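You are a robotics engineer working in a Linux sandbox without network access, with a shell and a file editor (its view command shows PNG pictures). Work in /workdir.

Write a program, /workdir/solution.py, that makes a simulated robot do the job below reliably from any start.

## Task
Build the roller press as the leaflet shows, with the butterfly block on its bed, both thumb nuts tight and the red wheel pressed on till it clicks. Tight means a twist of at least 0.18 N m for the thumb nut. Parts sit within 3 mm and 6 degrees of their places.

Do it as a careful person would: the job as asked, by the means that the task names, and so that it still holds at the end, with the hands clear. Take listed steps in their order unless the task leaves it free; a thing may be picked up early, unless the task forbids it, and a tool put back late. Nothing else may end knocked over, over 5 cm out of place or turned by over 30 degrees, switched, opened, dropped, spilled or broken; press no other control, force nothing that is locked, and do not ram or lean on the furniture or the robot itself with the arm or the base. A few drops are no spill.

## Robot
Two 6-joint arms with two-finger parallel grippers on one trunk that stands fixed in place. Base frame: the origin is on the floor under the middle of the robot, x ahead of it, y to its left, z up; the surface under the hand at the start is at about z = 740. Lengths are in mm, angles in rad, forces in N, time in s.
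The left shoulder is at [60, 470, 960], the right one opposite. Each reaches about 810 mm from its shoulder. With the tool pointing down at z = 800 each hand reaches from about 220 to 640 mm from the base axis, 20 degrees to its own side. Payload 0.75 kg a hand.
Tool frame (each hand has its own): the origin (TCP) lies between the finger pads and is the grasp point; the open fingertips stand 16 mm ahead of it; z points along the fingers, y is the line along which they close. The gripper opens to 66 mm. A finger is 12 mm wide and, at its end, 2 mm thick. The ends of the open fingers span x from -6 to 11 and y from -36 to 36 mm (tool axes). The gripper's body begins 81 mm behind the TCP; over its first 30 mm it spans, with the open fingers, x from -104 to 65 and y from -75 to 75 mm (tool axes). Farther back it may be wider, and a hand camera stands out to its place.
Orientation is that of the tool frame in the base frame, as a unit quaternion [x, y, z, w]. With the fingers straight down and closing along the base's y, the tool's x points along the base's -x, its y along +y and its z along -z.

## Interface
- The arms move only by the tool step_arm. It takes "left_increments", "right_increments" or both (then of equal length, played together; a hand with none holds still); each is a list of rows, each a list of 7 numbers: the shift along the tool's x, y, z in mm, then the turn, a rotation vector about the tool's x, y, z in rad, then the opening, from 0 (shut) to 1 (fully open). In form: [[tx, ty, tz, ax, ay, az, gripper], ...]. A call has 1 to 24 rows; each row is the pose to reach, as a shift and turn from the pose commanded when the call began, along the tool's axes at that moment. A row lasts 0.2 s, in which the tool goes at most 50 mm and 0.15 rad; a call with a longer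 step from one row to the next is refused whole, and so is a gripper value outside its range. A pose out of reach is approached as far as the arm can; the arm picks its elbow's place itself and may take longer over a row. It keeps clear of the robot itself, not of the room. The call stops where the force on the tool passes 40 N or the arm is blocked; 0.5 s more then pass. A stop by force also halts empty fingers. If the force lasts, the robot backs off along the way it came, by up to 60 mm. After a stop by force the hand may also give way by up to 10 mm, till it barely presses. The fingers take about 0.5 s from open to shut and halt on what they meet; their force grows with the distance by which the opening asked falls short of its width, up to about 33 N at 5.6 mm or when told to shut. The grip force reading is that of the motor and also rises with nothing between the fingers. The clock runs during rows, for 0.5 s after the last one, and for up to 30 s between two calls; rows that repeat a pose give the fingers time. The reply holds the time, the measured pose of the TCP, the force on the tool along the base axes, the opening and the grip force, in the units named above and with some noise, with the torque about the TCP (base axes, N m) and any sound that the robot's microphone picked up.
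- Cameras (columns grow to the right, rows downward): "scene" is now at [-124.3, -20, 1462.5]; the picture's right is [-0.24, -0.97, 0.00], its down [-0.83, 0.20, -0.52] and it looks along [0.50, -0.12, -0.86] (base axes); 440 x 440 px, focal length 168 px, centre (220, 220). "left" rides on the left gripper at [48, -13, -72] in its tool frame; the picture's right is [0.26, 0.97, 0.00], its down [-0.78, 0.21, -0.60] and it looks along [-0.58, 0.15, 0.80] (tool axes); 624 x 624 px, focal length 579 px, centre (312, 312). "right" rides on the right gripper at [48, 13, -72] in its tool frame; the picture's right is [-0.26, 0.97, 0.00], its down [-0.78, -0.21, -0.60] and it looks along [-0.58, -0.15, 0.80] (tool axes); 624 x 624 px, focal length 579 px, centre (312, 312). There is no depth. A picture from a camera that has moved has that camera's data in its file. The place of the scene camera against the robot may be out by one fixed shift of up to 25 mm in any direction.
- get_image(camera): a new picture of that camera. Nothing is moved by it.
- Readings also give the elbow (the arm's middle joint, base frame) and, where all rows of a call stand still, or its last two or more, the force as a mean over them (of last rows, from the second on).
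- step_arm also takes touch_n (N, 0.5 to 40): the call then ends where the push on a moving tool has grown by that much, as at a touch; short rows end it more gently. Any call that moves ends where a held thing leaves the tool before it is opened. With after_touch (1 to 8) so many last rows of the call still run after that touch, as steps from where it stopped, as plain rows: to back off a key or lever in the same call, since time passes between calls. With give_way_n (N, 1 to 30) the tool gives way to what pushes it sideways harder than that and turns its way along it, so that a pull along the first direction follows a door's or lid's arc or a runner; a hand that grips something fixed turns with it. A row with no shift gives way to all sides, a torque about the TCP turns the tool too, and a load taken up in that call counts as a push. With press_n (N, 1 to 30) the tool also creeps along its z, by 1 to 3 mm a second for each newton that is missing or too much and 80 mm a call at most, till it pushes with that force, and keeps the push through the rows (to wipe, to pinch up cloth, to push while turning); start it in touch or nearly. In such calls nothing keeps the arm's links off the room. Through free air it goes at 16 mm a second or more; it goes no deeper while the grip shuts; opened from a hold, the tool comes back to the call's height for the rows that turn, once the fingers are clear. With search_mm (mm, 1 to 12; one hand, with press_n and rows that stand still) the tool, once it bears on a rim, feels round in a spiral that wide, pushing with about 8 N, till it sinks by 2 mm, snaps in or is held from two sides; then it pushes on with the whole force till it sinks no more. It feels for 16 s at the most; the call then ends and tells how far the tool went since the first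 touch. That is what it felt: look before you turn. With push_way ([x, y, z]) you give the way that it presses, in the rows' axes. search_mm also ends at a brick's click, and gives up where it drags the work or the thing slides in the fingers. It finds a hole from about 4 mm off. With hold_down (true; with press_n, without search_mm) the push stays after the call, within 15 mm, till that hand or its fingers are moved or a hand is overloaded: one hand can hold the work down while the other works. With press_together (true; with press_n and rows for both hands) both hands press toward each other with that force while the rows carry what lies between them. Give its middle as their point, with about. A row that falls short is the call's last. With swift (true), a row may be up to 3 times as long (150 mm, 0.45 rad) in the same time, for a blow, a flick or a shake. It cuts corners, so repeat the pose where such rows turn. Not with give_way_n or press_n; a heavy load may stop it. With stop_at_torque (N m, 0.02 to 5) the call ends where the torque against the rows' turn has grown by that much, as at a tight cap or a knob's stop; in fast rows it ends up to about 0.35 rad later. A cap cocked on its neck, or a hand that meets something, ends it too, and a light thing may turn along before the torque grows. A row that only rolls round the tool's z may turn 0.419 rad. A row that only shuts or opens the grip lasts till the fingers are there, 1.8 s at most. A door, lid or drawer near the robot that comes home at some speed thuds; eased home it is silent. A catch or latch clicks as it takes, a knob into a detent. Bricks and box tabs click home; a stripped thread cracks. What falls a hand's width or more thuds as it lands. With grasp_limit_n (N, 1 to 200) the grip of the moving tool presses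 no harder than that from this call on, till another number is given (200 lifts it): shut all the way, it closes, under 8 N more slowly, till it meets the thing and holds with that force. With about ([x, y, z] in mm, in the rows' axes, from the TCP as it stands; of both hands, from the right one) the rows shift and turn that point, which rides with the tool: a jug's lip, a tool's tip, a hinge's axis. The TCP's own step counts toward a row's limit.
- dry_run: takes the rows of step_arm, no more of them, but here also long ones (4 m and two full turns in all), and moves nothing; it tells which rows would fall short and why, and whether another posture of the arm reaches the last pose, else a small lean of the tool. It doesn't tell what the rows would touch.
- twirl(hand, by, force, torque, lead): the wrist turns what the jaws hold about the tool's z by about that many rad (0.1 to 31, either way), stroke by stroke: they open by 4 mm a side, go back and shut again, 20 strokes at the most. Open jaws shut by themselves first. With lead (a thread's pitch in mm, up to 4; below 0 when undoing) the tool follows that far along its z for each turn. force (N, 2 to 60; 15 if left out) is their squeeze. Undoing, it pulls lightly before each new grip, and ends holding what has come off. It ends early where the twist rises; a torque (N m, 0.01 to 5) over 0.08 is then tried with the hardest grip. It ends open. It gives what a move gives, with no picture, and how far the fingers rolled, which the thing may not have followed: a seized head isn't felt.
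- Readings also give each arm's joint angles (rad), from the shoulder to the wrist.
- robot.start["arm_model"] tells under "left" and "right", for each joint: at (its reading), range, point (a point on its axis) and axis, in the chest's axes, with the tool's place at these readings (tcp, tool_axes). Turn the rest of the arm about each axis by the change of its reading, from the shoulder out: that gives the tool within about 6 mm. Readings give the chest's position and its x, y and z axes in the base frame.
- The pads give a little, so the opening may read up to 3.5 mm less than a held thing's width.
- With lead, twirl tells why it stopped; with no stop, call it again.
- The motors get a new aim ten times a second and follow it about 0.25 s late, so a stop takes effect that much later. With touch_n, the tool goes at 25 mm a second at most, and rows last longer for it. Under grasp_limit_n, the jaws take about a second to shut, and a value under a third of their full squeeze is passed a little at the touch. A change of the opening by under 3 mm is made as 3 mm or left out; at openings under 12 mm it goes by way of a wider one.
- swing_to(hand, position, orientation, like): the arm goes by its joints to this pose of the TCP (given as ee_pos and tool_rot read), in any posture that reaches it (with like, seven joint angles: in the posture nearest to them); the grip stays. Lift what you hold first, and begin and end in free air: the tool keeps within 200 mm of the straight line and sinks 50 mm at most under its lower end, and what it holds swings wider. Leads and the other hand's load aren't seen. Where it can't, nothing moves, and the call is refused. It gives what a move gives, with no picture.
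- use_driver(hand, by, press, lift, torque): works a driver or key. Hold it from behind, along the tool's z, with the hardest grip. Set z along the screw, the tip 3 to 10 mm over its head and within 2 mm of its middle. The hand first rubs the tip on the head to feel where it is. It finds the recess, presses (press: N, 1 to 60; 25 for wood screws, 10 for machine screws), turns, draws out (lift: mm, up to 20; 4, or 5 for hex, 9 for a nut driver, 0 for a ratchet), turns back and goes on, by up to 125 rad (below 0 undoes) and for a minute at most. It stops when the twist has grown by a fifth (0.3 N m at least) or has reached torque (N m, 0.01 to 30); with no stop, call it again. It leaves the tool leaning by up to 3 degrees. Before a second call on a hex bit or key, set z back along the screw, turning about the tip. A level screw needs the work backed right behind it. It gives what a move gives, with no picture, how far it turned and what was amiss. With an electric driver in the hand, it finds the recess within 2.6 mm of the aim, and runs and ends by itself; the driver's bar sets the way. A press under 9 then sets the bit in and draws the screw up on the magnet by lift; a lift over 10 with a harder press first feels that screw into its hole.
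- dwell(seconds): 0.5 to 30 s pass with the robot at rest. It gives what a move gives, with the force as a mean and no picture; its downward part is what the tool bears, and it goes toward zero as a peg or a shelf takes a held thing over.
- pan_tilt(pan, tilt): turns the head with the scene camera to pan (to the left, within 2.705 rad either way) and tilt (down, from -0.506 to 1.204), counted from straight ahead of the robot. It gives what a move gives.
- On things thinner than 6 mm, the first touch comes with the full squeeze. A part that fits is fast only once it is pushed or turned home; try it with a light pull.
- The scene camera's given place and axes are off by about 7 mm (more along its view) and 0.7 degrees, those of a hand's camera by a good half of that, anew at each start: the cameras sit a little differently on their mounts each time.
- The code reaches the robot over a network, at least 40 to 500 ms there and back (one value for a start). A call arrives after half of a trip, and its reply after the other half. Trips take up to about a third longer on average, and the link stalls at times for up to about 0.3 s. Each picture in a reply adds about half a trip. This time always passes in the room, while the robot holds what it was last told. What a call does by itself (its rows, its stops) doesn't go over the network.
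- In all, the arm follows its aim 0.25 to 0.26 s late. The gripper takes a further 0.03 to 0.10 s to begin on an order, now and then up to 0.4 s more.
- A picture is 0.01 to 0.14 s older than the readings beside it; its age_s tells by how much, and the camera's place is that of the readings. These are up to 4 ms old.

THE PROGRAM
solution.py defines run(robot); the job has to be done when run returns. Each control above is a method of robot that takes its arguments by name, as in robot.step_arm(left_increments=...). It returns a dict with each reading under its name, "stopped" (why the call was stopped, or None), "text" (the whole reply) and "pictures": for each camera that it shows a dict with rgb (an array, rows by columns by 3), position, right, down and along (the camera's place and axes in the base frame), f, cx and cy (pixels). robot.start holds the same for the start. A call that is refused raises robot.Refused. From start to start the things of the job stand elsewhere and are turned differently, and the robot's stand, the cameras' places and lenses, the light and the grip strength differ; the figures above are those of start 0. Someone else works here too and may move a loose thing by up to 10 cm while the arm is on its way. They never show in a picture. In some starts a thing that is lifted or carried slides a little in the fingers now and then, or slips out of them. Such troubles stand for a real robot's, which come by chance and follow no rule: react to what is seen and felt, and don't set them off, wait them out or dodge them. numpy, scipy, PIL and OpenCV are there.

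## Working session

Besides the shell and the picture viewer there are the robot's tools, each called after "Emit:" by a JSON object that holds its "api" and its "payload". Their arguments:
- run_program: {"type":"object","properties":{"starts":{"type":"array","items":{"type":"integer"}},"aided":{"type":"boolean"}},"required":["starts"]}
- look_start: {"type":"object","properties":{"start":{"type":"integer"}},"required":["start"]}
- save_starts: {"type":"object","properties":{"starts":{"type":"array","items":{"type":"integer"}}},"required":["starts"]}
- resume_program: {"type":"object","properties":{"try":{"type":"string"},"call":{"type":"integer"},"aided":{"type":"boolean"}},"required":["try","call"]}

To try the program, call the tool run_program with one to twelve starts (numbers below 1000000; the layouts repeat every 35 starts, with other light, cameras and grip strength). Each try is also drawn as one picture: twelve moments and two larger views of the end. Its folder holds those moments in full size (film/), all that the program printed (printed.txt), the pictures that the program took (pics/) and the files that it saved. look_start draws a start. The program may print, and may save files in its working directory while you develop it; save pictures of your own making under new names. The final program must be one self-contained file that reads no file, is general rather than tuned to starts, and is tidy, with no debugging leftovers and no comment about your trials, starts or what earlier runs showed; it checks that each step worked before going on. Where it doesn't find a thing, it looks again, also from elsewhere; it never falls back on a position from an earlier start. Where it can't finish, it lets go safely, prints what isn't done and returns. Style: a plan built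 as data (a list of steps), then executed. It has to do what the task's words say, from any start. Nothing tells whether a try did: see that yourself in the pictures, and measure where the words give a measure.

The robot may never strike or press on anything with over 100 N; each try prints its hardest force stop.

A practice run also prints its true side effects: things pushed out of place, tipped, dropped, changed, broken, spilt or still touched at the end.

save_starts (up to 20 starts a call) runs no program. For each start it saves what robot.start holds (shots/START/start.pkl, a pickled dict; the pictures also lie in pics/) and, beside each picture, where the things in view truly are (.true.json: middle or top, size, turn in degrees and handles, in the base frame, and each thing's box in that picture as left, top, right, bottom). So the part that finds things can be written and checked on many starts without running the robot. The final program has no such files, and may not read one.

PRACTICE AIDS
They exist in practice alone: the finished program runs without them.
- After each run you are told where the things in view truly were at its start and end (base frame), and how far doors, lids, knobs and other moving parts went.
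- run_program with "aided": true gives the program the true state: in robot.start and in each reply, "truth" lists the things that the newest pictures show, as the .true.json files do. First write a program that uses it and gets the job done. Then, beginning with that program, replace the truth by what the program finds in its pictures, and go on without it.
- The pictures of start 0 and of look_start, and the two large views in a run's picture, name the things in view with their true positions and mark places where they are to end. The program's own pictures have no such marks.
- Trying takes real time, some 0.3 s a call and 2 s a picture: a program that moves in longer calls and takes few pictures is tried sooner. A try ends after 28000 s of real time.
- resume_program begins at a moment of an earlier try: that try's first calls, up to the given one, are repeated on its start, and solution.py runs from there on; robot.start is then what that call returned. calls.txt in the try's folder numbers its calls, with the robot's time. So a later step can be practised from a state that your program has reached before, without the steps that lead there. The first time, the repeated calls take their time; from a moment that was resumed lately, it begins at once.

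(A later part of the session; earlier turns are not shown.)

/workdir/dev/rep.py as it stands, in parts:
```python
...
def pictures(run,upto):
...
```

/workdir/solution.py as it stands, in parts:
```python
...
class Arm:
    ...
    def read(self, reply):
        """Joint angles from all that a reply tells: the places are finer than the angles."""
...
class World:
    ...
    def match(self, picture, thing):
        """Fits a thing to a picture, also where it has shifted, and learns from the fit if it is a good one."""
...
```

```bash
cd /workdir/dev && cat reach.py; cat x_try.py x_dev.py mk.py
```

```text
from world import *

SLAB = Solid([box(-400, 1400, -1200, 1200, TABLE - 200, TABLE)], 2000)
SHELF = Solid([box(0, 500, 0, 600, -100, 310)], 25)
SWEEP = Solid([prism(circle(115, n=12), 2, -160, -75)], 25)
HAND_OUTLINE = np.insert(np.vstack([*finger_pieces(), *palm_pieces(-1, 1)]), 3, 1, axis=1)
BACK_OFF = 45.0
HOVER = 14.0
STROKE = 2.8


class Room:
    """A set of obstacles, and the tool poses among them that have led to trouble."""

    def __init__(self, obstacles, snags=()):
        self.snags = snags
        self.obstacles = [(solid, T, inv(T)) for solid, T in obstacles]
        self.backs = np.array([back for _, _, back in self.obstacles])
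        self.low, self.high = np.array([(solid.low, solid.high) for solid, _ in obstacles]).transpose(1, 0, 2)

    def gap(self, movers, limit):
        """How near the movers come to an obstacle, or limit if that is less."""
        for solid, T in movers:
            middle = (self.backs @ T @ np.append(solid.middle, 1))[:, :3]
            apart = np.linalg.norm(middle - middle.clip(self.low, self.high), axis=1) - solid.radius
            for k in np.flatnonzero(apart < limit):
                other, _, back = self.obstacles[k]
                M = back @ T
                limit = other.nearest(apply(M, solid.probes), limit)
                limit = solid.nearest(apply(inv(M), other.probes), limit)
                if limit <= 0:
                    return 0.0
        return limit


def obstacles(world, *but):
    """The table, the robot's own plate, the shelf to the left of the table, and the things."""
    furniture = [(SLAB, np.eye(4)), (ROBOT_PLATE, np.eye(4)), (SHELF, pose((*world.middle() + (35, 465), TABLE)))]
    return furniture + [(thing.shape, thing.pose()) for thing in world.real() if thing not in but]


def room_in(world, *but, also=()):
    return Room(obstacles(world, *but) + list(also), world.snags)


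def strain(q):
    """How awkward postures are: stretched out, near a joint's end, or out of reach (inf)."""
    stretched = np.maximum(0.95 - q[..., 2], 0) / 0.25
    cramped = np.maximum(0.25 - np.minimum(q - LOWEST, HIGHEST - q), 0) / 0.12
    straight = np.maximum(0.62 - q[..., 2], 0) / 0.07
    return np.where(q[..., 2] > 0.42, stretched ** 2 + straight ** 2 + (cramped ** 2).sum(-1), np.inf)


def off_robot(tools):
    """Whether a hand in these poses keeps off the robot's own plate."""
    x, z = np.moveaxis(tools[..., [0, 2], :] @ HAND_OUTLINE.T, -2, 0)
    return ((x > ROBOT_PLATE.high[0]) | (z > ROBOT_PLATE.high[2])).all(-1)


class Grasp:
    """Where the tool is in a thing's frame while it holds it. The fingers may shut to another width by some leeway."""

    def __init__(self, T, width, cost=0.0, leeway=0.0):
        self.T, self.width, self.cost, self.leeway = T, width, cost, leeway

    def fits(self, kind):
        """Whether nothing but the pads touch the thing."""
        itself = Room([(kind.shape, np.eye(4))])
        return all(itself.gap(hand_solids(self.T @ pose((0, 0, -back)), self.width + 6), 2) >= 2 for back in (0, 15, 30, 45))


@functools.cache
def grasps(kind):
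    """The grasps of a kind by its faces."""
    leans, found = range(-40, 41, 20) if kind is NUT else range(-140, 141, 10) if kind.notched else range(-70, 71, 10), []
    for (across, width, point, cost), flip, lean in itertools.product(kind.pinches, (0, 180), leans):
        dip = 5 * (abs(np.sin(np.radians(lean))) + np.cos(np.radians(lean)) - 1)
        R = rot("z", 90 * (1 - across) + flip) @ DOWN @ rot("y", lean)
        found.append(Grasp(pose(np.add(point, (0, 0, dip)), R) @ inv(PAD), width, cost + (lean / 35) ** 2))
    return [grasp for grasp in found if grasp.fits(kind)]


def snatches(thing):
    """Grasps from above on whatever the fingers meet, for a thing that lies so that none by its faces will do."""
    T, found = thing.pose(), []
    for yaw, lean, slant, up in itertools.product(range(0, 360, 15), (-30, 0, 30), (-15, 0, 15), (0, 4)):
        R = rot("z", yaw_of(T) + yaw) @ DOWN @ rot("y", lean) @ rot("x", slant)
        width = 2 * abs((apply(T, thing.shape.corners) - thing.middle()) @ R[:, 1]).max()
        cost = width / 5 + up / 3 + (lean / 35) ** 2 + (slant / 15) ** 2
        found.append(Grasp(inv(T) @ pose(thing.middle() + (0, 0, up), R) @ inv(PAD), width, cost, 10))
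    return [grasp for grasp in found if grasp.width < OPEN - 6 and grasp.fits(thing.kind)]


def pokes(kind):
    """The poses in which shut fingers touch the middle of a kind's top."""
    top = (0, 0, kind.shape.high[2] + 5)
    return [Grasp(pose(top, rot("z", yaw) @ DOWN @ rot("y", lean)) @ inv(PAD), 0, abs(lean) / 15)
            for yaw in range(0, 180, 30) for lean in (-30, -15, 0, 15, 30)]


class Berth:
    """A place at which a thing is taken up or put down, with the ways in which a hand can do so.

    The thing moves along way over the length of travel; the open hand moves along its fingers."""

    def __init__(self, kind, T, way, travel, room, spare, only=None):
        self.kind, self.T, self.room, self.spare, self.grasps = kind, T, room, spare, only or grasps(kind)
        self.way, self.travel = np.array(way, float), travel
        self.options = [(grasp, T @ twin @ grasp.T) for grasp in self.grasps for twin in kind.twins]
        self.index = np.repeat(np.arange(len(self.grasps)), len(kind.twins))
        self.tools = np.array([tool for _, tool in self.options])
        self.stations = np.stack([self.tools @ pose((0, 0, -BACK_OFF)), self.tools, shifted(self.tools, self.way * travel)], 1)
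        self.crowding = np.where(self.tools[:, 2, 2] < -0.25, np.nan, np.inf)
        self.chosen, self.shunned = {}, np.zeros(len(self.options))
        for snag in room.snags:
            self.shunned += 3 * (np.linalg.norm((self.tools - snag)[:, :3] / (0.6, 0.6, 0.6, 40), axis=(1, 2)) < 1)

    def serving(self, only):
        """The same berth for these grasps."""
        return self if only is self.grasps else type(self)(self.kind, self.T, self.way, self.travel, self.room, self.spare, only)

    def twin(self, k):
        return self.kind.twins[k % len(self.kind.twins)]

    def opening(self, k):
        return min(self.options[k][0].width + self.spare, OPEN)

    def tightness(self, k):
        """The cost of the hand's coming close to other things with option k."""
        if np.isnan(self.crowding[k]):
            grasp, tool = self.options[k]
            sweep = [(tool @ pose((0, 0, -back)), self.opening(k)) for back in np.linspace(0, BACK_OFF, 4)]
            sweep += [(shifted(tool, self.way * up), grasp.width) for up in np.arange(self.travel, 0, -15)]
            gap = 6.0
            for T, opening in sweep:
                gap = gap and self.room.gap(hand_solids(T, opening), gap)
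            self.crowding[k] = ((6 - gap) / 3) ** 2 if gap > 0.9 else np.inf
        return self.crowding[k]

    def strains(self, arm, frames=np.eye(4), wanted=True):
        """The arm's strain for each option that is wanted, with the berth put into each of the frames."""
        live = np.flatnonzero((self.crowding != np.inf) & wanted)
        tools = frames[..., None, None, :, :] @ self.stations[live]
        q = arm.joints(tools, rough=True)
        costs = np.full(frames.shape[:-2] + (len(self.options),), np.inf)
        steady = (abs(q - q[..., 1:2, :]).max((-1, -2)) < 1) & off_robot(tools[..., 1:, :, :]).all(-1)
        costs[..., live] = np.where(steady, self.effort(q, live) + self.shunned[live], np.inf)
        return costs

    def effort(self, q, live):
        return strain(q) @ (0.2, 0.4, 0.4)

    def best(self, arm):
        """For each grasp, the cheapest option and its cost."""
        if arm not in self.chosen:
            costs = self.strains(arm).reshape(-1, len(self.kind.twins))
            for g, row in enumerate(costs):
                least = np.inf
                for k in np.argsort(row):
                    row[k] = row[k] + self.tightness(g * len(row) + k) if row[k] < least - 0.3 else np.inf
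                    least = min(least, row[k])
            self.chosen[arm] = np.arange(len(costs)) * costs.shape[1] + costs.argmin(1), costs.min(1)
        return self.chosen[arm]

    def costs_in(self, arms, frames, given):
        """The least cost in each of the frames, over the arms and over the grasps that have a cost given."""
        costs = []
        for arm, prior in zip(arms, given):
            prior = (prior + np.array([grasp.cost for grasp in self.grasps]))[self.index]
            own = np.full(len(prior), np.inf)
            for k in np.argsort(prior):
                if prior[k] < own.min() + 4:
                    own[k] = prior[k] + self.tightness(k)
            costs.append((self.strains(arm, frames, own < own.min() + 4) + own).min(1))
        return np.min(costs, axis=0)

    def costs(self, arms):
        return [self.best(arm)[1] for arm in arms]


class Thread(Berth):
    """A nut's berth: the hand has to stand along the rod, best wound back for a long first stroke."""

    def effort(self, q, live):
        upright = self.tools[live, :3, 2] @ self.way < -0.975
        return np.where(upright, super().effort(q, live) + 0.5 * abs(q[..., 1, 5] + STROKE), np.inf)


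class Shaft(Berth):
    """The wheel's berth: the hand has to lean away from the press, where the other hand will hold it.

    The arm's first joint is soft, so the push should have a short lever on it."""

    def effort(self, q, live):
        way, T = self.way @ self.tools[live, :3, :3], chain(q[..., 1, :])[-1]
        lean, lever = -way[:, 2], abs(np.cross(T[..., :3, 3], (T[..., :3, :3] * way[:, None]).sum(-1))[..., 2])
        awkward = 7 * np.maximum(0.6 - lean, 0) + np.maximum(lever - 320, 0) / 22
        return np.where(lean > 0.26, super().effort(q, live) + awkward, np.inf)


class Anywhere(Berth):
    """Stands in for a berth that is yet to be chosen, and so counts as within easy reach of the arms given."""

    def __init__(self, arms, *berth):
        super().__init__(*berth)
        self.arms = arms

    def strains(self, arm):
        return np.where((self.crowding != np.inf) & (arm in self.arms), 0, np.inf)


class Hold:
    """Stands in for the berth of a thing that is in a hand already: only the grasp that it is held by will do."""

    def __init__(self, thing):
        self.arm, self.grasps = thing.carrier, [Grasp(inv(thing.place.value), thing.carrier.width + 0.8)]

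    def best(self, arm):
        return [0], np.array([0 if arm is self.arm else np.inf])

    def costs(self, arms):
        return [self.best(arm)[1] for arm in arms]


class Carry:
    """The easiest way for one of the arms to take a thing from one berth to another in one grip."""

    def __init__(self, thing, pick, place, arms):
        self.thing, self.pick, self.place = thing, pick, place.serving(pick.grasps)
        costs = np.add(pick.costs(arms), self.place.costs(arms)) + [grasp.cost for grasp in pick.grasps]
        a, g = np.unravel_index(costs.argmin(), costs.shape)
        self.cost, self.arm = costs[a, g], arms[a]
        self.taking, self.putting = pick.best(self.arm)[0][g], self.place.best(self.arm)[0][g]


def movers(arm, q, held):
    """The parts of an arm that may meet something, with what it holds."""
    solids = arm_solids(arm, q)[:4]
    return solids + [(thing.shape, solids[2][1] @ thing.place.value) for thing in held]


def route(arm, goal, room, held, margin=18.0):
    """A clear way to the goal, as three paths of joint angles: up and out, across, and in. None if there is none."""

    @functools.cache
    def clear(a, b, need):
        count = int(abs(np.subtract(b, a)) @ (600, 600, 450, 200, 250, 120) / 25) + 2
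        stations = np.random.default_rng(0).permutation(np.linspace(a, b, count))
        return all(room.gap(movers(arm, q, held), need) >= need for q in stations)

    def open_path(path, need):
        return all(clear(tuple(a), tuple(b), need) for a, b in zip(path, path[1:]))

    def ways_out(q):
        T, gap = arm.tool(q), room.gap(movers(arm, q, held), margin)
        home = unit((arm.shoulder - T)[:3, 3] * (1, 1, 0))
        leans = np.array([0 * home, 0.6 * home, 0.7 * unit(T[:3, 3] * (-1, -1, 0)), -T[:3, 2] / max(-T[2, 2], 0.5) * (1, 1, 0)])
        ways = [np.array([q])]
        for first in range(len(leans)):
            way = ways[0]
            for _ in range(6):
                higher = arm.joints(np.array([shifted(arm.tool(way[-1]), 30 * (lean + UP)) for lean in np.roll(leans, -first, 0)]))
                free = (up for up in higher if abs(up - way[-1]).max() < 0.5 and open_path([way[-1], up], 0.6 * gap - 0.5))
                way = np.vstack([way, *itertools.islice(free, 1)])
                ways.append(way)
        return {way.round(3).tobytes(): way for way in ways}.values()

    legs = [(out, np.array([out[-1], *over, back[-1]]), back[::-1]) for out, back, over
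            in itertools.product(ways_out(arm.q), ways_out(goal), ([], [parked(arm)]))]
    legs.sort(key=lambda paths: np.linalg.norm(np.diff(np.vstack(paths), axis=0)[:, :3], axis=1).sum())
    for need in (margin, margin / 2, margin / 4):
        for paths in legs:
            if all(clear(end, end, need) for end in map(tuple, paths[1])) and open_path(paths[1], need):
                return [path[1:] for path in paths]
    return None


def parked(arm):
    return arm.joints(pose((290, 0.9 * arm.shoulder[1, 3], 1020), DOWN))


def views(arm, focus, bearings, slopes, distances):
    """The joints and the camera poses at which an arm's camera looks at the focus."""
    ahead = np.degrees(np.arctan2(*(focus - arm.shoulder[:3, 3])[1::-1]))
    turns = Rotation.from_euler("ZY", [(ahead + b, s) for b in bearings for s in slopes], degrees=True).as_matrix()
    cameras = np.array([pose(focus - d * R[:, 0], R[:, [1, 2, 0]]) for R in turns for d in distances])
    q = arm.joints(cameras @ inv(arm.lens.value))
    easy = strain(q) < 3
    return q[easy], cameras[easy]
START = int((re.findall(r'start(\d+)', os.getcwd()) or [0])[-1])
LIMIT = 3400
def run(robot):
    S = begin(robot, Job)
    plan = plan_for(S)
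    try:
        S.at = getattr(S, 'at', -1) + 0
        for S.at in range(max(S.at, 0), len(plan)):
            if SPY.clock > LIMIT or not S.persist(*plan[S.at][1:], tries=12): say('GIVE UP'); break
        else: S.at += 1
        S.persist(S.stand_clear, tries=2)
    except Exception: say(traceback.format_exc()); print(traceback.format_exc()[-300:])
    print('left:', len(plan) - S.at, plan[S.at][0] if S.at < len(plan) else '')
import os, re, sys, time, pickle, io, base64, zlib, traceback
from PIL import Image
np.set_printoptions(precision=2, suppress=True, linewidth=200)
cv2.setNumThreads(1)
G_ = globals()
def _names():
    out = {}
    for k, v in list(G_.items()):
        if isinstance(v, (Kind, Solid)) or (isinstance(v, type) and v.__module__ == Kind.__module__): out[id(v)] = k
        if isinstance(v, Kind): out[id(v.shape)] = k + '.shape'
    return out
def dumps(obj, robot):
    N = _names(); N[id(robot)] = 'ROBOT'; f = io.BytesIO(); p = pickle.Pickler(f)
    p.persistent_id = lambda o: N.get(id(o))
    class P(pickle.Pickler):
        def persistent_id(self, o): return N.get(id(o))
    P(f).dump(obj); return f.getvalue()
def loads(b, robot):
    class U(pickle.Unpickler):
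        def persistent_load(self, k): return robot if k == 'ROBOT' else eval(k, G_)
    S = U(io.BytesIO(b)).load()
    S.world.__dict__.setdefault('fallen', set()); Thing.perch = 0
    return S
class Spy:
    """Counts calls and logs them."""
    def __init__(self, robot, n=0):
        self.r, self.n, self.start, self.Refused, self.truth, self.clock = robot, n, robot.start, robot.Refused, robot.start.get('truth'), 0
        self.f, self.seen = open('log.txt', 'w'), set()
    def log(self, *a): print(f'[{self.n} {self.clock:.0f}]', *a, file=self.f, flush=True)
    def __getattr__(self, name):
        def call(**k):
            self.n += 1
            r = getattr(self.r, name)(**k)
            self.clock = r.get('clock', self.clock)
            if name == 'get_image': self.truth = r.get('truth')
            odd = [l for l in r['text'].split('\n') if l.strip() and not l.startswith(('left_', 'right_', 'chest', 'head', 'clock')) and 'joints allow' not in l]
            if name != 'get_image' and (r.get('stopped') or [l for l in odd if re.sub(r'[-\d.]+', '', l) not in self.seen or re.search('click|thud|crack|reach|left the', l)] or name == 'twirl'):
                self.log(name, {a: b for a, b in k.items() if name == 'twirl'}, 'STOP:' + str(r['stopped']) if r.get('stopped') else '', '|'.join(odd))
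                self.seen |= {re.sub(r'[-\d.]+', '', l) for l in odd}
            return r
        return call
def overlay(w, pic, name, things=None):
    im = cv2.resize(pic.rgb, None, fx=1.5, fy=1.5, interpolation=cv2.INTER_CUBIC)
    for t in things or [t for t in w.real() if t.kind is not BOARD]:
        u = pic.edge_lines(t.shape, inv(pic.pose()) @ t.pose(), w.blockers(pic, t), 400)[0]
        for p in (u + .5) * 1.5 - .5: cv2.circle(im, tuple((p * 16).astype(int)), 12, (255, 0, 255), -1, cv2.LINE_AA, 4)
    Image.fromarray(im if pic.eye.name == 'scene' else im[::-1, ::-1]).save(name + '.jpg', quality=88)
def say(*a): SPY.log(*a)
def ypr(T): return Rotation.from_matrix(T[:3, :3]).as_euler('xyz', True)
def six(T): return np.r_[T[:3, 3], ypr(T)].round(1)
def spy_on(cls, name, after=None, before=None):
    f = getattr(cls, name)
    def g(self, *a, **k):
        if before: before(self, *a, **k)
        r = f(self, *a, **k)
        if after: after(self, r, *a, **k)
        return r
    setattr(cls, name, g)
def begin(robot, make):
    global SPY, JOB
    if 'STATE' in G_:
        SPY = Spy(robot, STATE_N); JOB = loads(open(STATE, 'rb').read(), SPY)
    else:
        SPY = Spy(robot); JOB = make(SPY)
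    return JOB
def checkpoint(tag):
    open(f'cp_{SPY.n}.pkl', 'wb').write(dumps(JOB, SPY)); say('CHECKPOINT', tag, f'cpu {time.process_time():.0f}')
import sys
from build import build
mods='geo belief arm body shape parts sight world reach layout scout'.split()+[m for m in ('hands','job') if __import__('os').path.exists(f'/workdir/dev/{m}.py')]
head='import os\nos.environ["OPENBLAS_NUM_THREADS"]="1"\n'
extra=''
if len(sys.argv)>3:
    import glob
    extra=f"\nSTATE='{glob.glob(f'/workdir/runs/{sys.argv[2]}*/cp_{sys.argv[3]}.pkl')[0]}';STATE_N={sys.argv[3]}\n"
build(mods+['main','x_dev','x_spy',sys.argv[1]],extra=extra,head=head)
```

```bash
cd /workdir/dev && cat x_spy.py; cat /tmp/f1.txt /tmp/f2.txt
```

```text
def f1(v): return ' '.join(f'{x:.1f}' for x in np.ravel(v))
def cur():
    return getattr(JOB, 'step', None)
def rel(t):
    st = cur()
    if st is not None and st.thing is t and np.linalg.norm((JOB.target(st) - t.pose())[:3, 3]) < 110: return 'off ' + f1(six(inv(JOB.target(st)) @ t.pose()))
    return f1(six(t.pose()))
def _watch(self, eye, *things):
    picture = self.look(eye); fits = []
    for t in things:
        fits.append(self.world.match(picture, t))
    overlay(self.world, picture, f'o{SPY.n:04d}', list(things))
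    say('  see', eye.name[0], ' | '.join(f'{t.kind.name[:5]} ' + (f'e{f.edges*100:.0f} p{f.paint*100:.0f} s{f.share*100:.0f} u{f.surprise:.0f}' if f else 'none') for t, f in zip(things, fits)), rel(things[-1]))
    if SPY.truth:
        with open('truth.txt', 'a') as f: print(SPY.n, [(t['name'], t['centre'], t.get('yaw'), t.get('tilt')) for t in SPY.truth], file=f)
    return fits
Hands.watch = _watch
spy_on(World, 'review', after=lambda w, r, p: overlay(w, p, f'o{SPY.n:04d}'))
def _exam(w, f, p, t):
    if sys._getframe(2).f_code.co_name != 'review':
        overlay(w, p, f'o{SPY.n:04d}', [t]); say('  exam', t.kind.name, f'e{f.edges*100:.0f} p{f.paint*100:.0f} s{f.share*100:.0f} u{f.surprise:.0f}' if f else 'none', rel(t))
spy_on(World, 'examine', after=_exam)
spy_on(World, 'forget', before=lambda w, t: say('FORGET', t.kind.name, f1(t.middle())))
spy_on(World, 'fit_slid', after=lambda w, r, p, t, f: r and say('  SLID', f'{f.quality:.2f}->{r.quality:.2f}'))
spy_on(World, 'fit_shoved', after=lambda w, r, p, t, f: r and t.credit > 1 and say('  SHOVED', t.kind.name, f'{f.quality:.2f}->{r.quality:.2f}'))
def state(a): return f'{[rel(t) for t in JOB.held(a)]} F {f1(a.force)} w {a.width}'
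spy_on(Hands, 'release', before=lambda s, a, *r: say('release', state(a)))
spy_on(Body, 'advance', after=lambda b, r, a, p, t, *x, **k: say('   adv', state(a) if JOB.held(a) else f1(t - apply(a.tool(), p))))
spy_on(Job, 'site_base', after=lambda s, r, p: (say('SITED', f1(six(s.base.pose()))), checkpoint('sited')))
spy_on(Job, 'drag_base', before=lambda s, a, b, k, T: say('DRAG', f1(six(s.base.pose())), 'to', f1(six(T[-1])), len(T)))
spy_on(Scout, 'survey', after=lambda s, r: say('SURVEY', [(k.name, len(s.loose(k, .4))) for k in (*PARTS, BOARD) if len(s.loose(k, .4)) != k.count]))
def _sent(b, r, aims, **k):
    with open('motors.txt', 'a') as f:
        for a in aims: print(SPY.n, int(a.name == 'left'), *a.q, *a.aim, *a.way, *b.reply[a.name + '_ft_force'], *b.reply[a.name + '_torque'], a.width, file=f)
spy_on(Body, 'send', after=_sent)
def _trouble(self, *a): say('TROUBLE', *a); Exception.__init__(self, *a)
Trouble.__init__ = _trouble
START = int((re.findall(r'start(\d+)', os.getcwd()) or [0])[-1])

def lean(T): return round(np.degrees(np.arccos(-T[2, 2])))
spy_on(Hands, 'clasp', before=lambda s, a, t, b, k: say('take', a.name, t.kind.name, 'lean', lean(b.tools[k]), 'w', b.options[k][0].width, f1(six(t.pose()))), after=lambda s, r, a, t, b, k: say('  took', a.width, f1(six(inv(a.tool()) @ t.pose() @ r))))
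spy_on(Job, 'bring', after=lambda s, r, st, out, *a, **k: say(f'   bring {out}', state(st.thing.carrier)))
spy_on(Job, 'attend', after=lambda s, r, st, out, *x: say('  attend eyes', len(s.eyes), 'q', f1(st.thing.carrier.q)))
spy_on(Job, 'enter', after=lambda s, r, st, a: say('  ENTERED' if r else '  not in', st.kind.name, f1(a)))
spy_on(World, 'retrieve', after=lambda w, r, p, b: say('RETRIEVE', r and round(r.edges, 2), f1(six(b.pose()))))
def tool_off(a): return f1(six(inv(JOB.target(cur())) @ a.tool() @ PAD))
spy_on(Body, 'orbit', after=lambda b, r, a, x, p, w: say(f'    roll {x:.2f} q {a.q[5]:.3f} tw {a.twist:.3f} w {a.width} F', f1(a.force), '|', tool_off(a)))
spy_on(Job, 'wind_on', after=lambda s, r, st, a, t, n: say(f'  stroke {np.mean(t[-2:]):.3f} of {n}'))
spy_on(Job, 'tamp', before=lambda s, st: say('TAMP'))
spy_on(Job, 'reclaim', after=lambda s, r, st: say('RECLAIM', st.thing in s.world.things))
spy_on(World, 'trace', after=lambda w, r, p, t, x: say('TRACE', rel(t)))
def _strive(b, r, aims, *x):
    if len(aims) > 1 and cur() is not None and cur().kind is WHEEL: say('   push', *[f'{a.name[0]} F {f1(a.force @ JOB.base.pose()[:3, :3])} at {tool_off(a)} w {a.width}' for a in aims])
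spy_on(Body, 'strive', after=_strive)
def _fit(s, st): s.step = st; say('STEP', s.steps.index(st), st.kind.name)
spy_on(Job, 'fit', before=_fit, after=lambda s, r, st: (say('DONE', st.kind.name, rel(st.thing)), checkpoint(st.kind.name)))
spy_on(Job, 'behold', after=lambda s, r, st: say('BEHOLD', r, len(s.eyes), round(st.seen, 2)))
for name in ('screw', 'press_on'): spy_on(Job, name, before=lambda s, st: checkpoint('before ' + st.ending))
```

```bash
cd /workdir/dev && cat > final.py <<'EOF'
"""Builds the clean solution.py."""
import re,sys
SECTIONS=[('geo','Geometry'),('belief','Estimation'),('arm','The arms and cameras'),('body','Motion'),('shape','Shapes'),
 ('parts',"The parts and the leaflet's steps"),('sight','Fitting shapes to pictures'),('world','The things on the table'),
 ('reach','Grasps and paths'),('layout','Where to put things'),('scout','Looking about'),('hands','Taking up and putting down'),
 ('job','Assembly'),('main','The plan')]
HEAD='''"""Builds the roller press of the leaflet with two arms.

Things are found by fitting their shapes to the cameras' pictures. One Kalman filter holds their poses together with
the errors of the arms and cameras. Each part is carried to its guide, lined up under both hands' cameras, pushed in
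lightly and looked at again. plan_for lists the steps, and run carries them out.

Lengths are in mm and forces in N; a pose is a 4 x 4 matrix.
"""
import contextlib
import functools
import itertools
import re

import cv2
import numpy as np
from scipy.ndimage import uniform_filter
from scipy.spatial import ConvexHull
from scipy.spatial.transform import Rotation
'''
body=[]
for m,title in SECTIONS:
    keep=[]
    for l in open(f'/workdir/dev/{m}.py').read().split('\n'):
        if re.match(r'from \w+ import \*',l): continue
        if re.match(r'(import|from) [\w.]+',l): assert l+'\n' in HEAD,l
        else: keep.append(l)
    body.append(f'# {title} '.ljust(120,'-')+'\n\n'+'\n'.join(keep).strip('\n'))
src=HEAD+'\n\n'+'\n\n\n'.join(body)+'\n'
out=sys.argv[1] if len(sys.argv)>1 else '/workdir/solution.py'
compile(src,out,'exec');open(out,'w').write(src)
EOF
python3 final.py /tmp/final.py && cat > /tmp/un.py <<'EOF'
import ast,re,collections
src=open('/tmp/final.py').read();t=ast.parse(src)
names=collections.Counter()
for n in t.body:
    if isinstance(n,(ast.FunctionDef,ast.ClassDef)): names[n.name]+=1
    elif isinstance(n,ast.Assign):
        for x in ast.walk(n):
            if isinstance(x,ast.Name) and isinstance(x.ctx,ast.Store) and x.id.isupper(): names[x.id]+=1
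print('dups',[k for k,v in names.items() if v>1])
loads=collections.Counter()
for n in ast.walk(t):
    if isinstance(n,ast.Name) and isinstance(n.ctx,ast.Load): loads[n.id]+=1
    if isinstance(n,ast.Attribute) and isinstance(n.ctx,ast.Load): loads[n.attr]+=1
    if isinstance(n,ast.Constant) and isinstance(n.value,str): loads[n.value]+=1
defs={n.name for n in ast.walk(t) if isinstance(n,(ast.FunctionDef,ast.ClassDef))}|set(names)|{n.attr for n in ast.walk(t) if isinstance(n,ast.Attribute) and isinstance(n.ctx,ast.Store)}
print('unused',[d for d in defs if not loads[d] and not d.startswith('__')])
for f in ast.walk(t):
    if isinstance(f,ast.FunctionDef):
        l={n.id for n in ast.walk(f) if isinstance(n,ast.Name) and isinstance(n.ctx,ast.Load)}
        s={n.id for n in ast.walk(f) if isinstance(n,ast.Name) and isinstance(n.ctx,ast.Store)}|{a.arg for a in f.args.args}
        u=[x for x in s-l if x not in('_','self')]
        if u: print(f.name,u)
L=src.split('\n');print(len(L),'lines',len(src),'chars; longest',max(map(len,L)),'over 130:',sum(len(l)>130 for l in L),'over 120:',sum(len(l)>120 for l in L))
for i,l in enumerate(L):
    if len(l)>132: print(i+1,len(l),l.strip()[:150])
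EOF
python3 /tmp/un.py; cat /tmp/f1.txt /tmp/f2.txt
```

```text
dups []
unused []
camera ['q']
camera_doubt ['q']
effort ['live']
2701 lines 137216 chars; longest 152 over 130: 19 over 120: 73
657 138 frame = [box(-26, 26, -79.4, -75.4, 8.2, 12), box(-26, 26, -37.4, -33.4, 8.2, 12)] + mirrored([box(22, 26, -75.4, -37.4, 8.2, 12)], 0)
755 145 + pinches(0, 56, (0, -67, 6.5), (0, 70, 6.5), cost=3) + pinches(0, 56, (0, 0, 9), (0, -35, 9), cost=4), same_turned=False, rocks=True)
762 152 NUT = Kind("thumb nut", 2, nut_shape(), ("gold", 13), pinches(1, 25, (0, 0, 9.5)) + pinches(1, 25, (0, 0, 12), cost=1.5), same_turned=False, rocks=Tru
1265 137 fits = [picture.fit(thing.shape, hand @ T, cov + grip_cov(T, (3, 0.5, 3), (0.5, 5, 0.5)), blockers, known=True) for T in guesses]
1352 139 return borne and self.on_table(point) and picture.shows(apply(inv(C), [point]), [(solid, T, 2) for solid, T, _ in blockers])[0]
1435 138 inside = [(a.distance(apply(M, b.spots)) < 2).mean() for a, b, M in ((thing.shape, kind.shape, A), (kind.shape, thing.shape, inv(A)))]
1757 133 """How much trouble the arms would have with the steps to come, for each pose of the base. The pressing ones must be in reach."""
1832 134 frames = np.vstack([hinge(2, yaws, (x, y, TABLE)) for x in np.arange(max(edge + 25, 240), 560, 20) for y in range(-260, 261, 20)])
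1856 134 """The cost of a detour by way of a spot on the table, from which the thing can go on to the berths given, and its first carry."""
1886 137 best = cheapest(relay(world, carry.thing, carry.pick, resting(kind, lie), standing) for carry in direct for lie in kind.lies)
2028 144 clear = self.sight(arm, camera, grid, screens) | np.any([solid.distance(apply(inv(T), grid)) < 5 for solid, T in known], axis=0)
2357 135 """Looks afresh at a part that was left in the press; True if its step is done. One that has come off counts as loose again."""
2419 134 """The arm, berth and option with which a part in the press is best gripped, clear of the first extra solids that allow it."""
```

```bash
cd /workdir/dev && python3 - <<'EOF'
L=open('/tmp/final.py').read().split('\n')
for i,l in enumerate(L):
    if len(l)>120: print(len(l),l)
EOF
cat /tmp/f1.txt /tmp/f2.txt; ps aux | grep flow | head
```

```text
126         """The aim with which the pads, held back at these readings, press with a force, on top of a share of the friction."""
127         self.send({arm: [arm.aim + turn + arm.swerve(arm.q + turn, point, drift, axis) for turn, drift in zip(turns, drifts)]})
126     return Shape([prism(circle(15, n=32), 0, -33.2, 33.2), prism(circle(4, n=16), 0, -59.7, reach)], [paint, "steel"], spin=0)
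138     frame = [box(-26, 26, -79.4, -75.4, 8.2, 12), box(-26, 26, -37.4, -33.4, 8.2, 12)] + mirrored([box(22, 26, -75.4, -37.4, 8.2, 12)], 0)
121     wing = np.array([(1.6, 8.3), (5, 11.4), (10, 13.7), (14, 13.9), (16.5, 12.7), (17.8, 10.6), (16.9, 6.2), (13.3, 1.9),
121     def __init__(self, name, count, shape, patch, pinches=(), lies=(UPRIGHT,), same_turned=True, rocks=False, askew=180):
121         self.name, self.count, self.shape, self.pinches, self.lies, self.rocks = name, count, shape, pinches, lies, rocks
122 CHEEK = Kind("cheek", 2, cheek_shape(), ("green", 35), pinches(1, 56, (0, 0, 84)) + pinches(0, 14, (0, 18, 84), cost=1.5),
122 REST = Kind("bed rest", 2, rest_shape(), ("white", 30), pinches(1, 12, (0, 0, 47)) + pinches(1, 12, (24, 0, 50), cost=0.7)
131 BED = Kind("bed", 1, bed_shape(), ("dark", 45), pinches(0, 56, (0, 0, 6.5)) + pinches(0, 56, (0, -35, 6.5), (0, 35, 6.5), cost=0.5)
145            + pinches(0, 56, (0, -67, 6.5), (0, 70, 6.5), cost=3) + pinches(0, 56, (0, 0, 9), (0, -35, 9), cost=4), same_turned=False, rocks=True)
130 BLOCK = Kind("butterfly block", 1, block_shape(), ("teal", 14, 0, 0, 13), pinches(0, 42, (0, 0, 11)) + pinches(1, 36, (0, 0, 11)),
121 BRIDGE = Kind("bridge", 1, bridge_shape(), ("green", 45), pinches(1, 50, (0, 0, 7)) + pinches(1, 50, (25, 0, 7), cost=1))
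152 NUT = Kind("thumb nut", 2, nut_shape(), ("gold", 13), pinches(1, 25, (0, 0, 9.5)) + pinches(1, 25, (0, 0, 12), cost=1.5), same_turned=False, rocks=True)
128     along the base's axes and in degrees. It bears on the parts of the earlier steps under, which are seen to again after it."""
126         self.host, self.bite, self.ledge, self.play, self.ending, self.under = host, bite, ledge, spread(*play), ending, under
123             across.append(cv2.remap(self.tones, at[..., 0], at[..., 1], cv2.INTER_LINEAR, borderMode=cv2.BORDER_REPLICATE))
121         stray = (cv2.erode(inside, np.ones((7, 7))) > 0) & (cv2.distanceTransform(off, cv2.DIST_L2, 3) > 1.5 + scale / 2)
122     return hand_solids(frames[-1] @ arm.slack.value, arm.width, arm.name) + [(FOREARM, frames[2]), (UPPER_ARM, frames[1])]
123         return sorted((thing for thing in self.things if thing.kind is kind), key=lambda thing: -thing.credit)[:kind.count]
124         return picture.fit(thing.shape, inv(picture.pose()) @ thing.pose(), cov, self.blockers(picture, thing), known=known)
137         fits = [picture.fit(thing.shape, hand @ T, cov + grip_cov(T, (3, 0.5, 3), (0.5, 5, 0.5)), blockers, known=True) for T in guesses]
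123             inner, outer = np.linalg.norm((tones - plane @ np.linalg.pinv(plane[32:]) @ tones[32:]).reshape(2, -1), axis=1)
128                 elif any(other.credit >= thing.credit for other in self.rivals(thing.kind, thing.pose()) if other is not thing):
124         marks = marks or [base.middle()[:2] for base in self.of(BASE)] or [self.arms[0].shoulder[:2, 3] * (1, 0) + (400, 0)]
128             borne = not perch or any(shape.distance(apply(back, [point - (0, 0, kind.height)]))[0] < 8 for shape, back in press)
139             return borne and self.on_table(point) and picture.shows(apply(inv(C), [point]), [(solid, T, 2) for solid, T, _ in blockers])[0]
121             rays = itertools.islice(picture.blobs(kind.paint, kind.girth * picture.f / reach, wanted), 3 if perch else 8)
132         for rival in contenders(picture, kind, [ray / ray[2]], self.blockers(picture, thing), kind in self.fallen, thing.perch)[:1]:
128     guesses = [T for score, T in sorted(guesses, key=lambda guess: -guess[0])[:4 + 3 * kind.count + 9 * fallen] if score > 0.12]
138     inside = [(a.distance(apply(M, b.spots)) < 2).mean() for a, b, M in ((thing.shape, kind.shape, A), (kind.shape, thing.shape, inv(A)))]
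125         return all(itself.gap(hand_solids(self.T @ pose((0, 0, -back)), self.width + 6), 2) >= 2 for back in (0, 15, 30, 45))
122     leans, found = range(-40, 41, 20) if kind is NUT else range(-140, 141, 10) if kind.notched else range(-70, 71, 10), []
127         self.stations = np.stack([self.tools @ pose((0, 0, -BACK_OFF)), self.tools, shifted(self.tools, self.way * travel)], 1)
129         return self if only is self.grasps else type(self)(self.kind, self.T, self.way, self.travel, self.room, self.spare, only)
128         leans = np.array([0 * home, 0.6 * home, 0.7 * unit(T[:3, 3] * (-1, -1, 0)), -T[:3, 2] / max(-T[2, 2], 0.5) * (1, 1, 0)])
131                 higher = arm.joints(np.array([shifted(arm.tool(way[-1]), 30 * (lean + UP)) for lean in np.roll(leans, -first, 0)]))
123                 free = (up for up in higher if abs(up - way[-1]).max() < 0.5 and open_path([way[-1], up], 0.6 * gap - 0.5))
133     """How much trouble the arms would have with the steps to come, for each pose of the base. The pressing ones must be in reach."""
127             direct = [place.costs_in(world.arms, sites, pick_berth(world, thing, *gone).costs(world.arms)) for thing in things]
131     for pivot in [start, end, *itertools.product((start[0], end[0] + 30, max(end[0] - 30, x - 103)), y + np.array([-15, 15, 45]))]:
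122         marks = np.array([np.interp(np.linspace(0, run[-1], int(run[-1] / 14) + 2), run, column) for column in marks.T]).T
123                     cost = grips[arm][k] + berth.tightness(k) + strain(q[:last + 1, k]).mean() + last / 12 + left[last] / 4
134     frames = np.vstack([hinge(2, yaws, (x, y, TABLE)) for x in np.arange(max(edge + 25, 240), 560, 20) for y in range(-260, 261, 20)])
131     others = [apply(other.pose(), other.shape.corners) for other in world.real() if other is not thing and other.kind is not BOARD]
126     """The berth of a kind that lies in a given way on a bare top, or so many mm above it, with its middle over the origin."""
134     """The cost of a detour by way of a spot on the table, from which the thing can go on to the berths given, and its first carry."""
130         costs = sum(spot.serving(berth.grasps).costs_in(world.arms, frames, berth.costs(world.arms)) for berth in (pick, *onward))
122             carries = [Carry(thing, pick, real, world.arms), *(Carry(thing, real, place, world.arms) for place in onward)]
137             best = cheapest(relay(world, carry.thing, carry.pick, resting(kind, lie), standing) for carry in direct for lie in kind.lies)
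125     def face(self, arm, focus, subjects, also=(), bearings=BEARINGS, slopes=(25, 35, 45, 55), distances=(230, 280, 330, 390),
130         """Turns an arm's camera on the focus from where it best shows the subjects' edges near there, best along a given line."""
130         worth = np.array([1 / np.linalg.norm(camera[:3, 3] - focus) for camera in cameras]) * np.exp(-0.3 * abs(q - arm.q).max(1))
125                 if self.face(arm, base.middle(), [(base.shape, base.pose())], bearings=(bearing - 10, bearing, bearing + 10),
127         grid = np.array([(a, b, TABLE + 15) for a in np.arange(x - 170, x + 330, 40) for b in np.arange(y - 520, y + 460, 40)])
144                 clear = self.sight(arm, camera, grid, screens) | np.any([solid.distance(apply(inv(T), grid)) < 5 for solid, T in known], axis=0)
124                 self.sweep([kind], lambda: sum(thing.credit > 0.5 for thing in self.world.of(kind)) == kind.count, near, 10)
128         also += [solid for tool in (*tools, tools[-1] @ pose((0, 0, -BACK_OFF))) for solid in hand_solids(tool, OPEN, arm.name)]
122         subjects, broadside = [(thing.shape, poses[0]), (host.shape, host.pose())], poses[0][:3, 1] * (thing.kind is REST)
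124         """Drags the base, if need be, to where the arms reach all that some steps call for, and best the later ones too."""
126         return (goal - T)[:3, 3] @ self.inward(step), np.linalg.norm(self.aside(step)), turn_between(step.kind.shape, goal, T)
121         """Looks at a step's part and its guide with the cameras that are turned on them, and notes how well it shows."""
135         """Looks afresh at a part that was left in the press; True if its step is done. One that has come off counts as loose again."""
131             subjects, bearings = [(thing.shape, thing.pose()), (BASE.shape, self.base.pose())], self.dice.permutation(BEARINGS)[:6]
134         """The arm, berth and option with which a part in the press is best gripped, clear of the first extra solids that allow it."""
121             berth = berth_in_press(step.kind, thing.pose(), -self.inward(step), 0, room_in(self.world, thing, also=also))
123         """Counts tries and gives for each how far to aim aside, which allows for the side to which the last one missed."""
123         """Pushes a part lightly into its guide's mouth, and a little harder if it catches there. False if it stays out."""
121         """Runs a nut down its rod stroke by stroke. It is tightened only once both are down, lest it tilt the bridge."""
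130         """Turns a nut on by a stroke, in shorter strides as it nears its seat, while the hand stays over it. Notes the twists."""
122             self.body.orbit(arm, min(arm.aim[5] + (0.28 if loaded else 0.56 if height < 1.9 else 1.12), STROKE), hub, way)
125         """Pushes the wheel on while the other hand holds the press by its bridge, and sets the roller back in the middle."""
124         """Pushes a part harder and harder against the other hand till it clicks; more briskly each time that it has not."""
agent    15924  0.0  0.0   4320  2608 ?        S    11:56   0:00 grep flow
```

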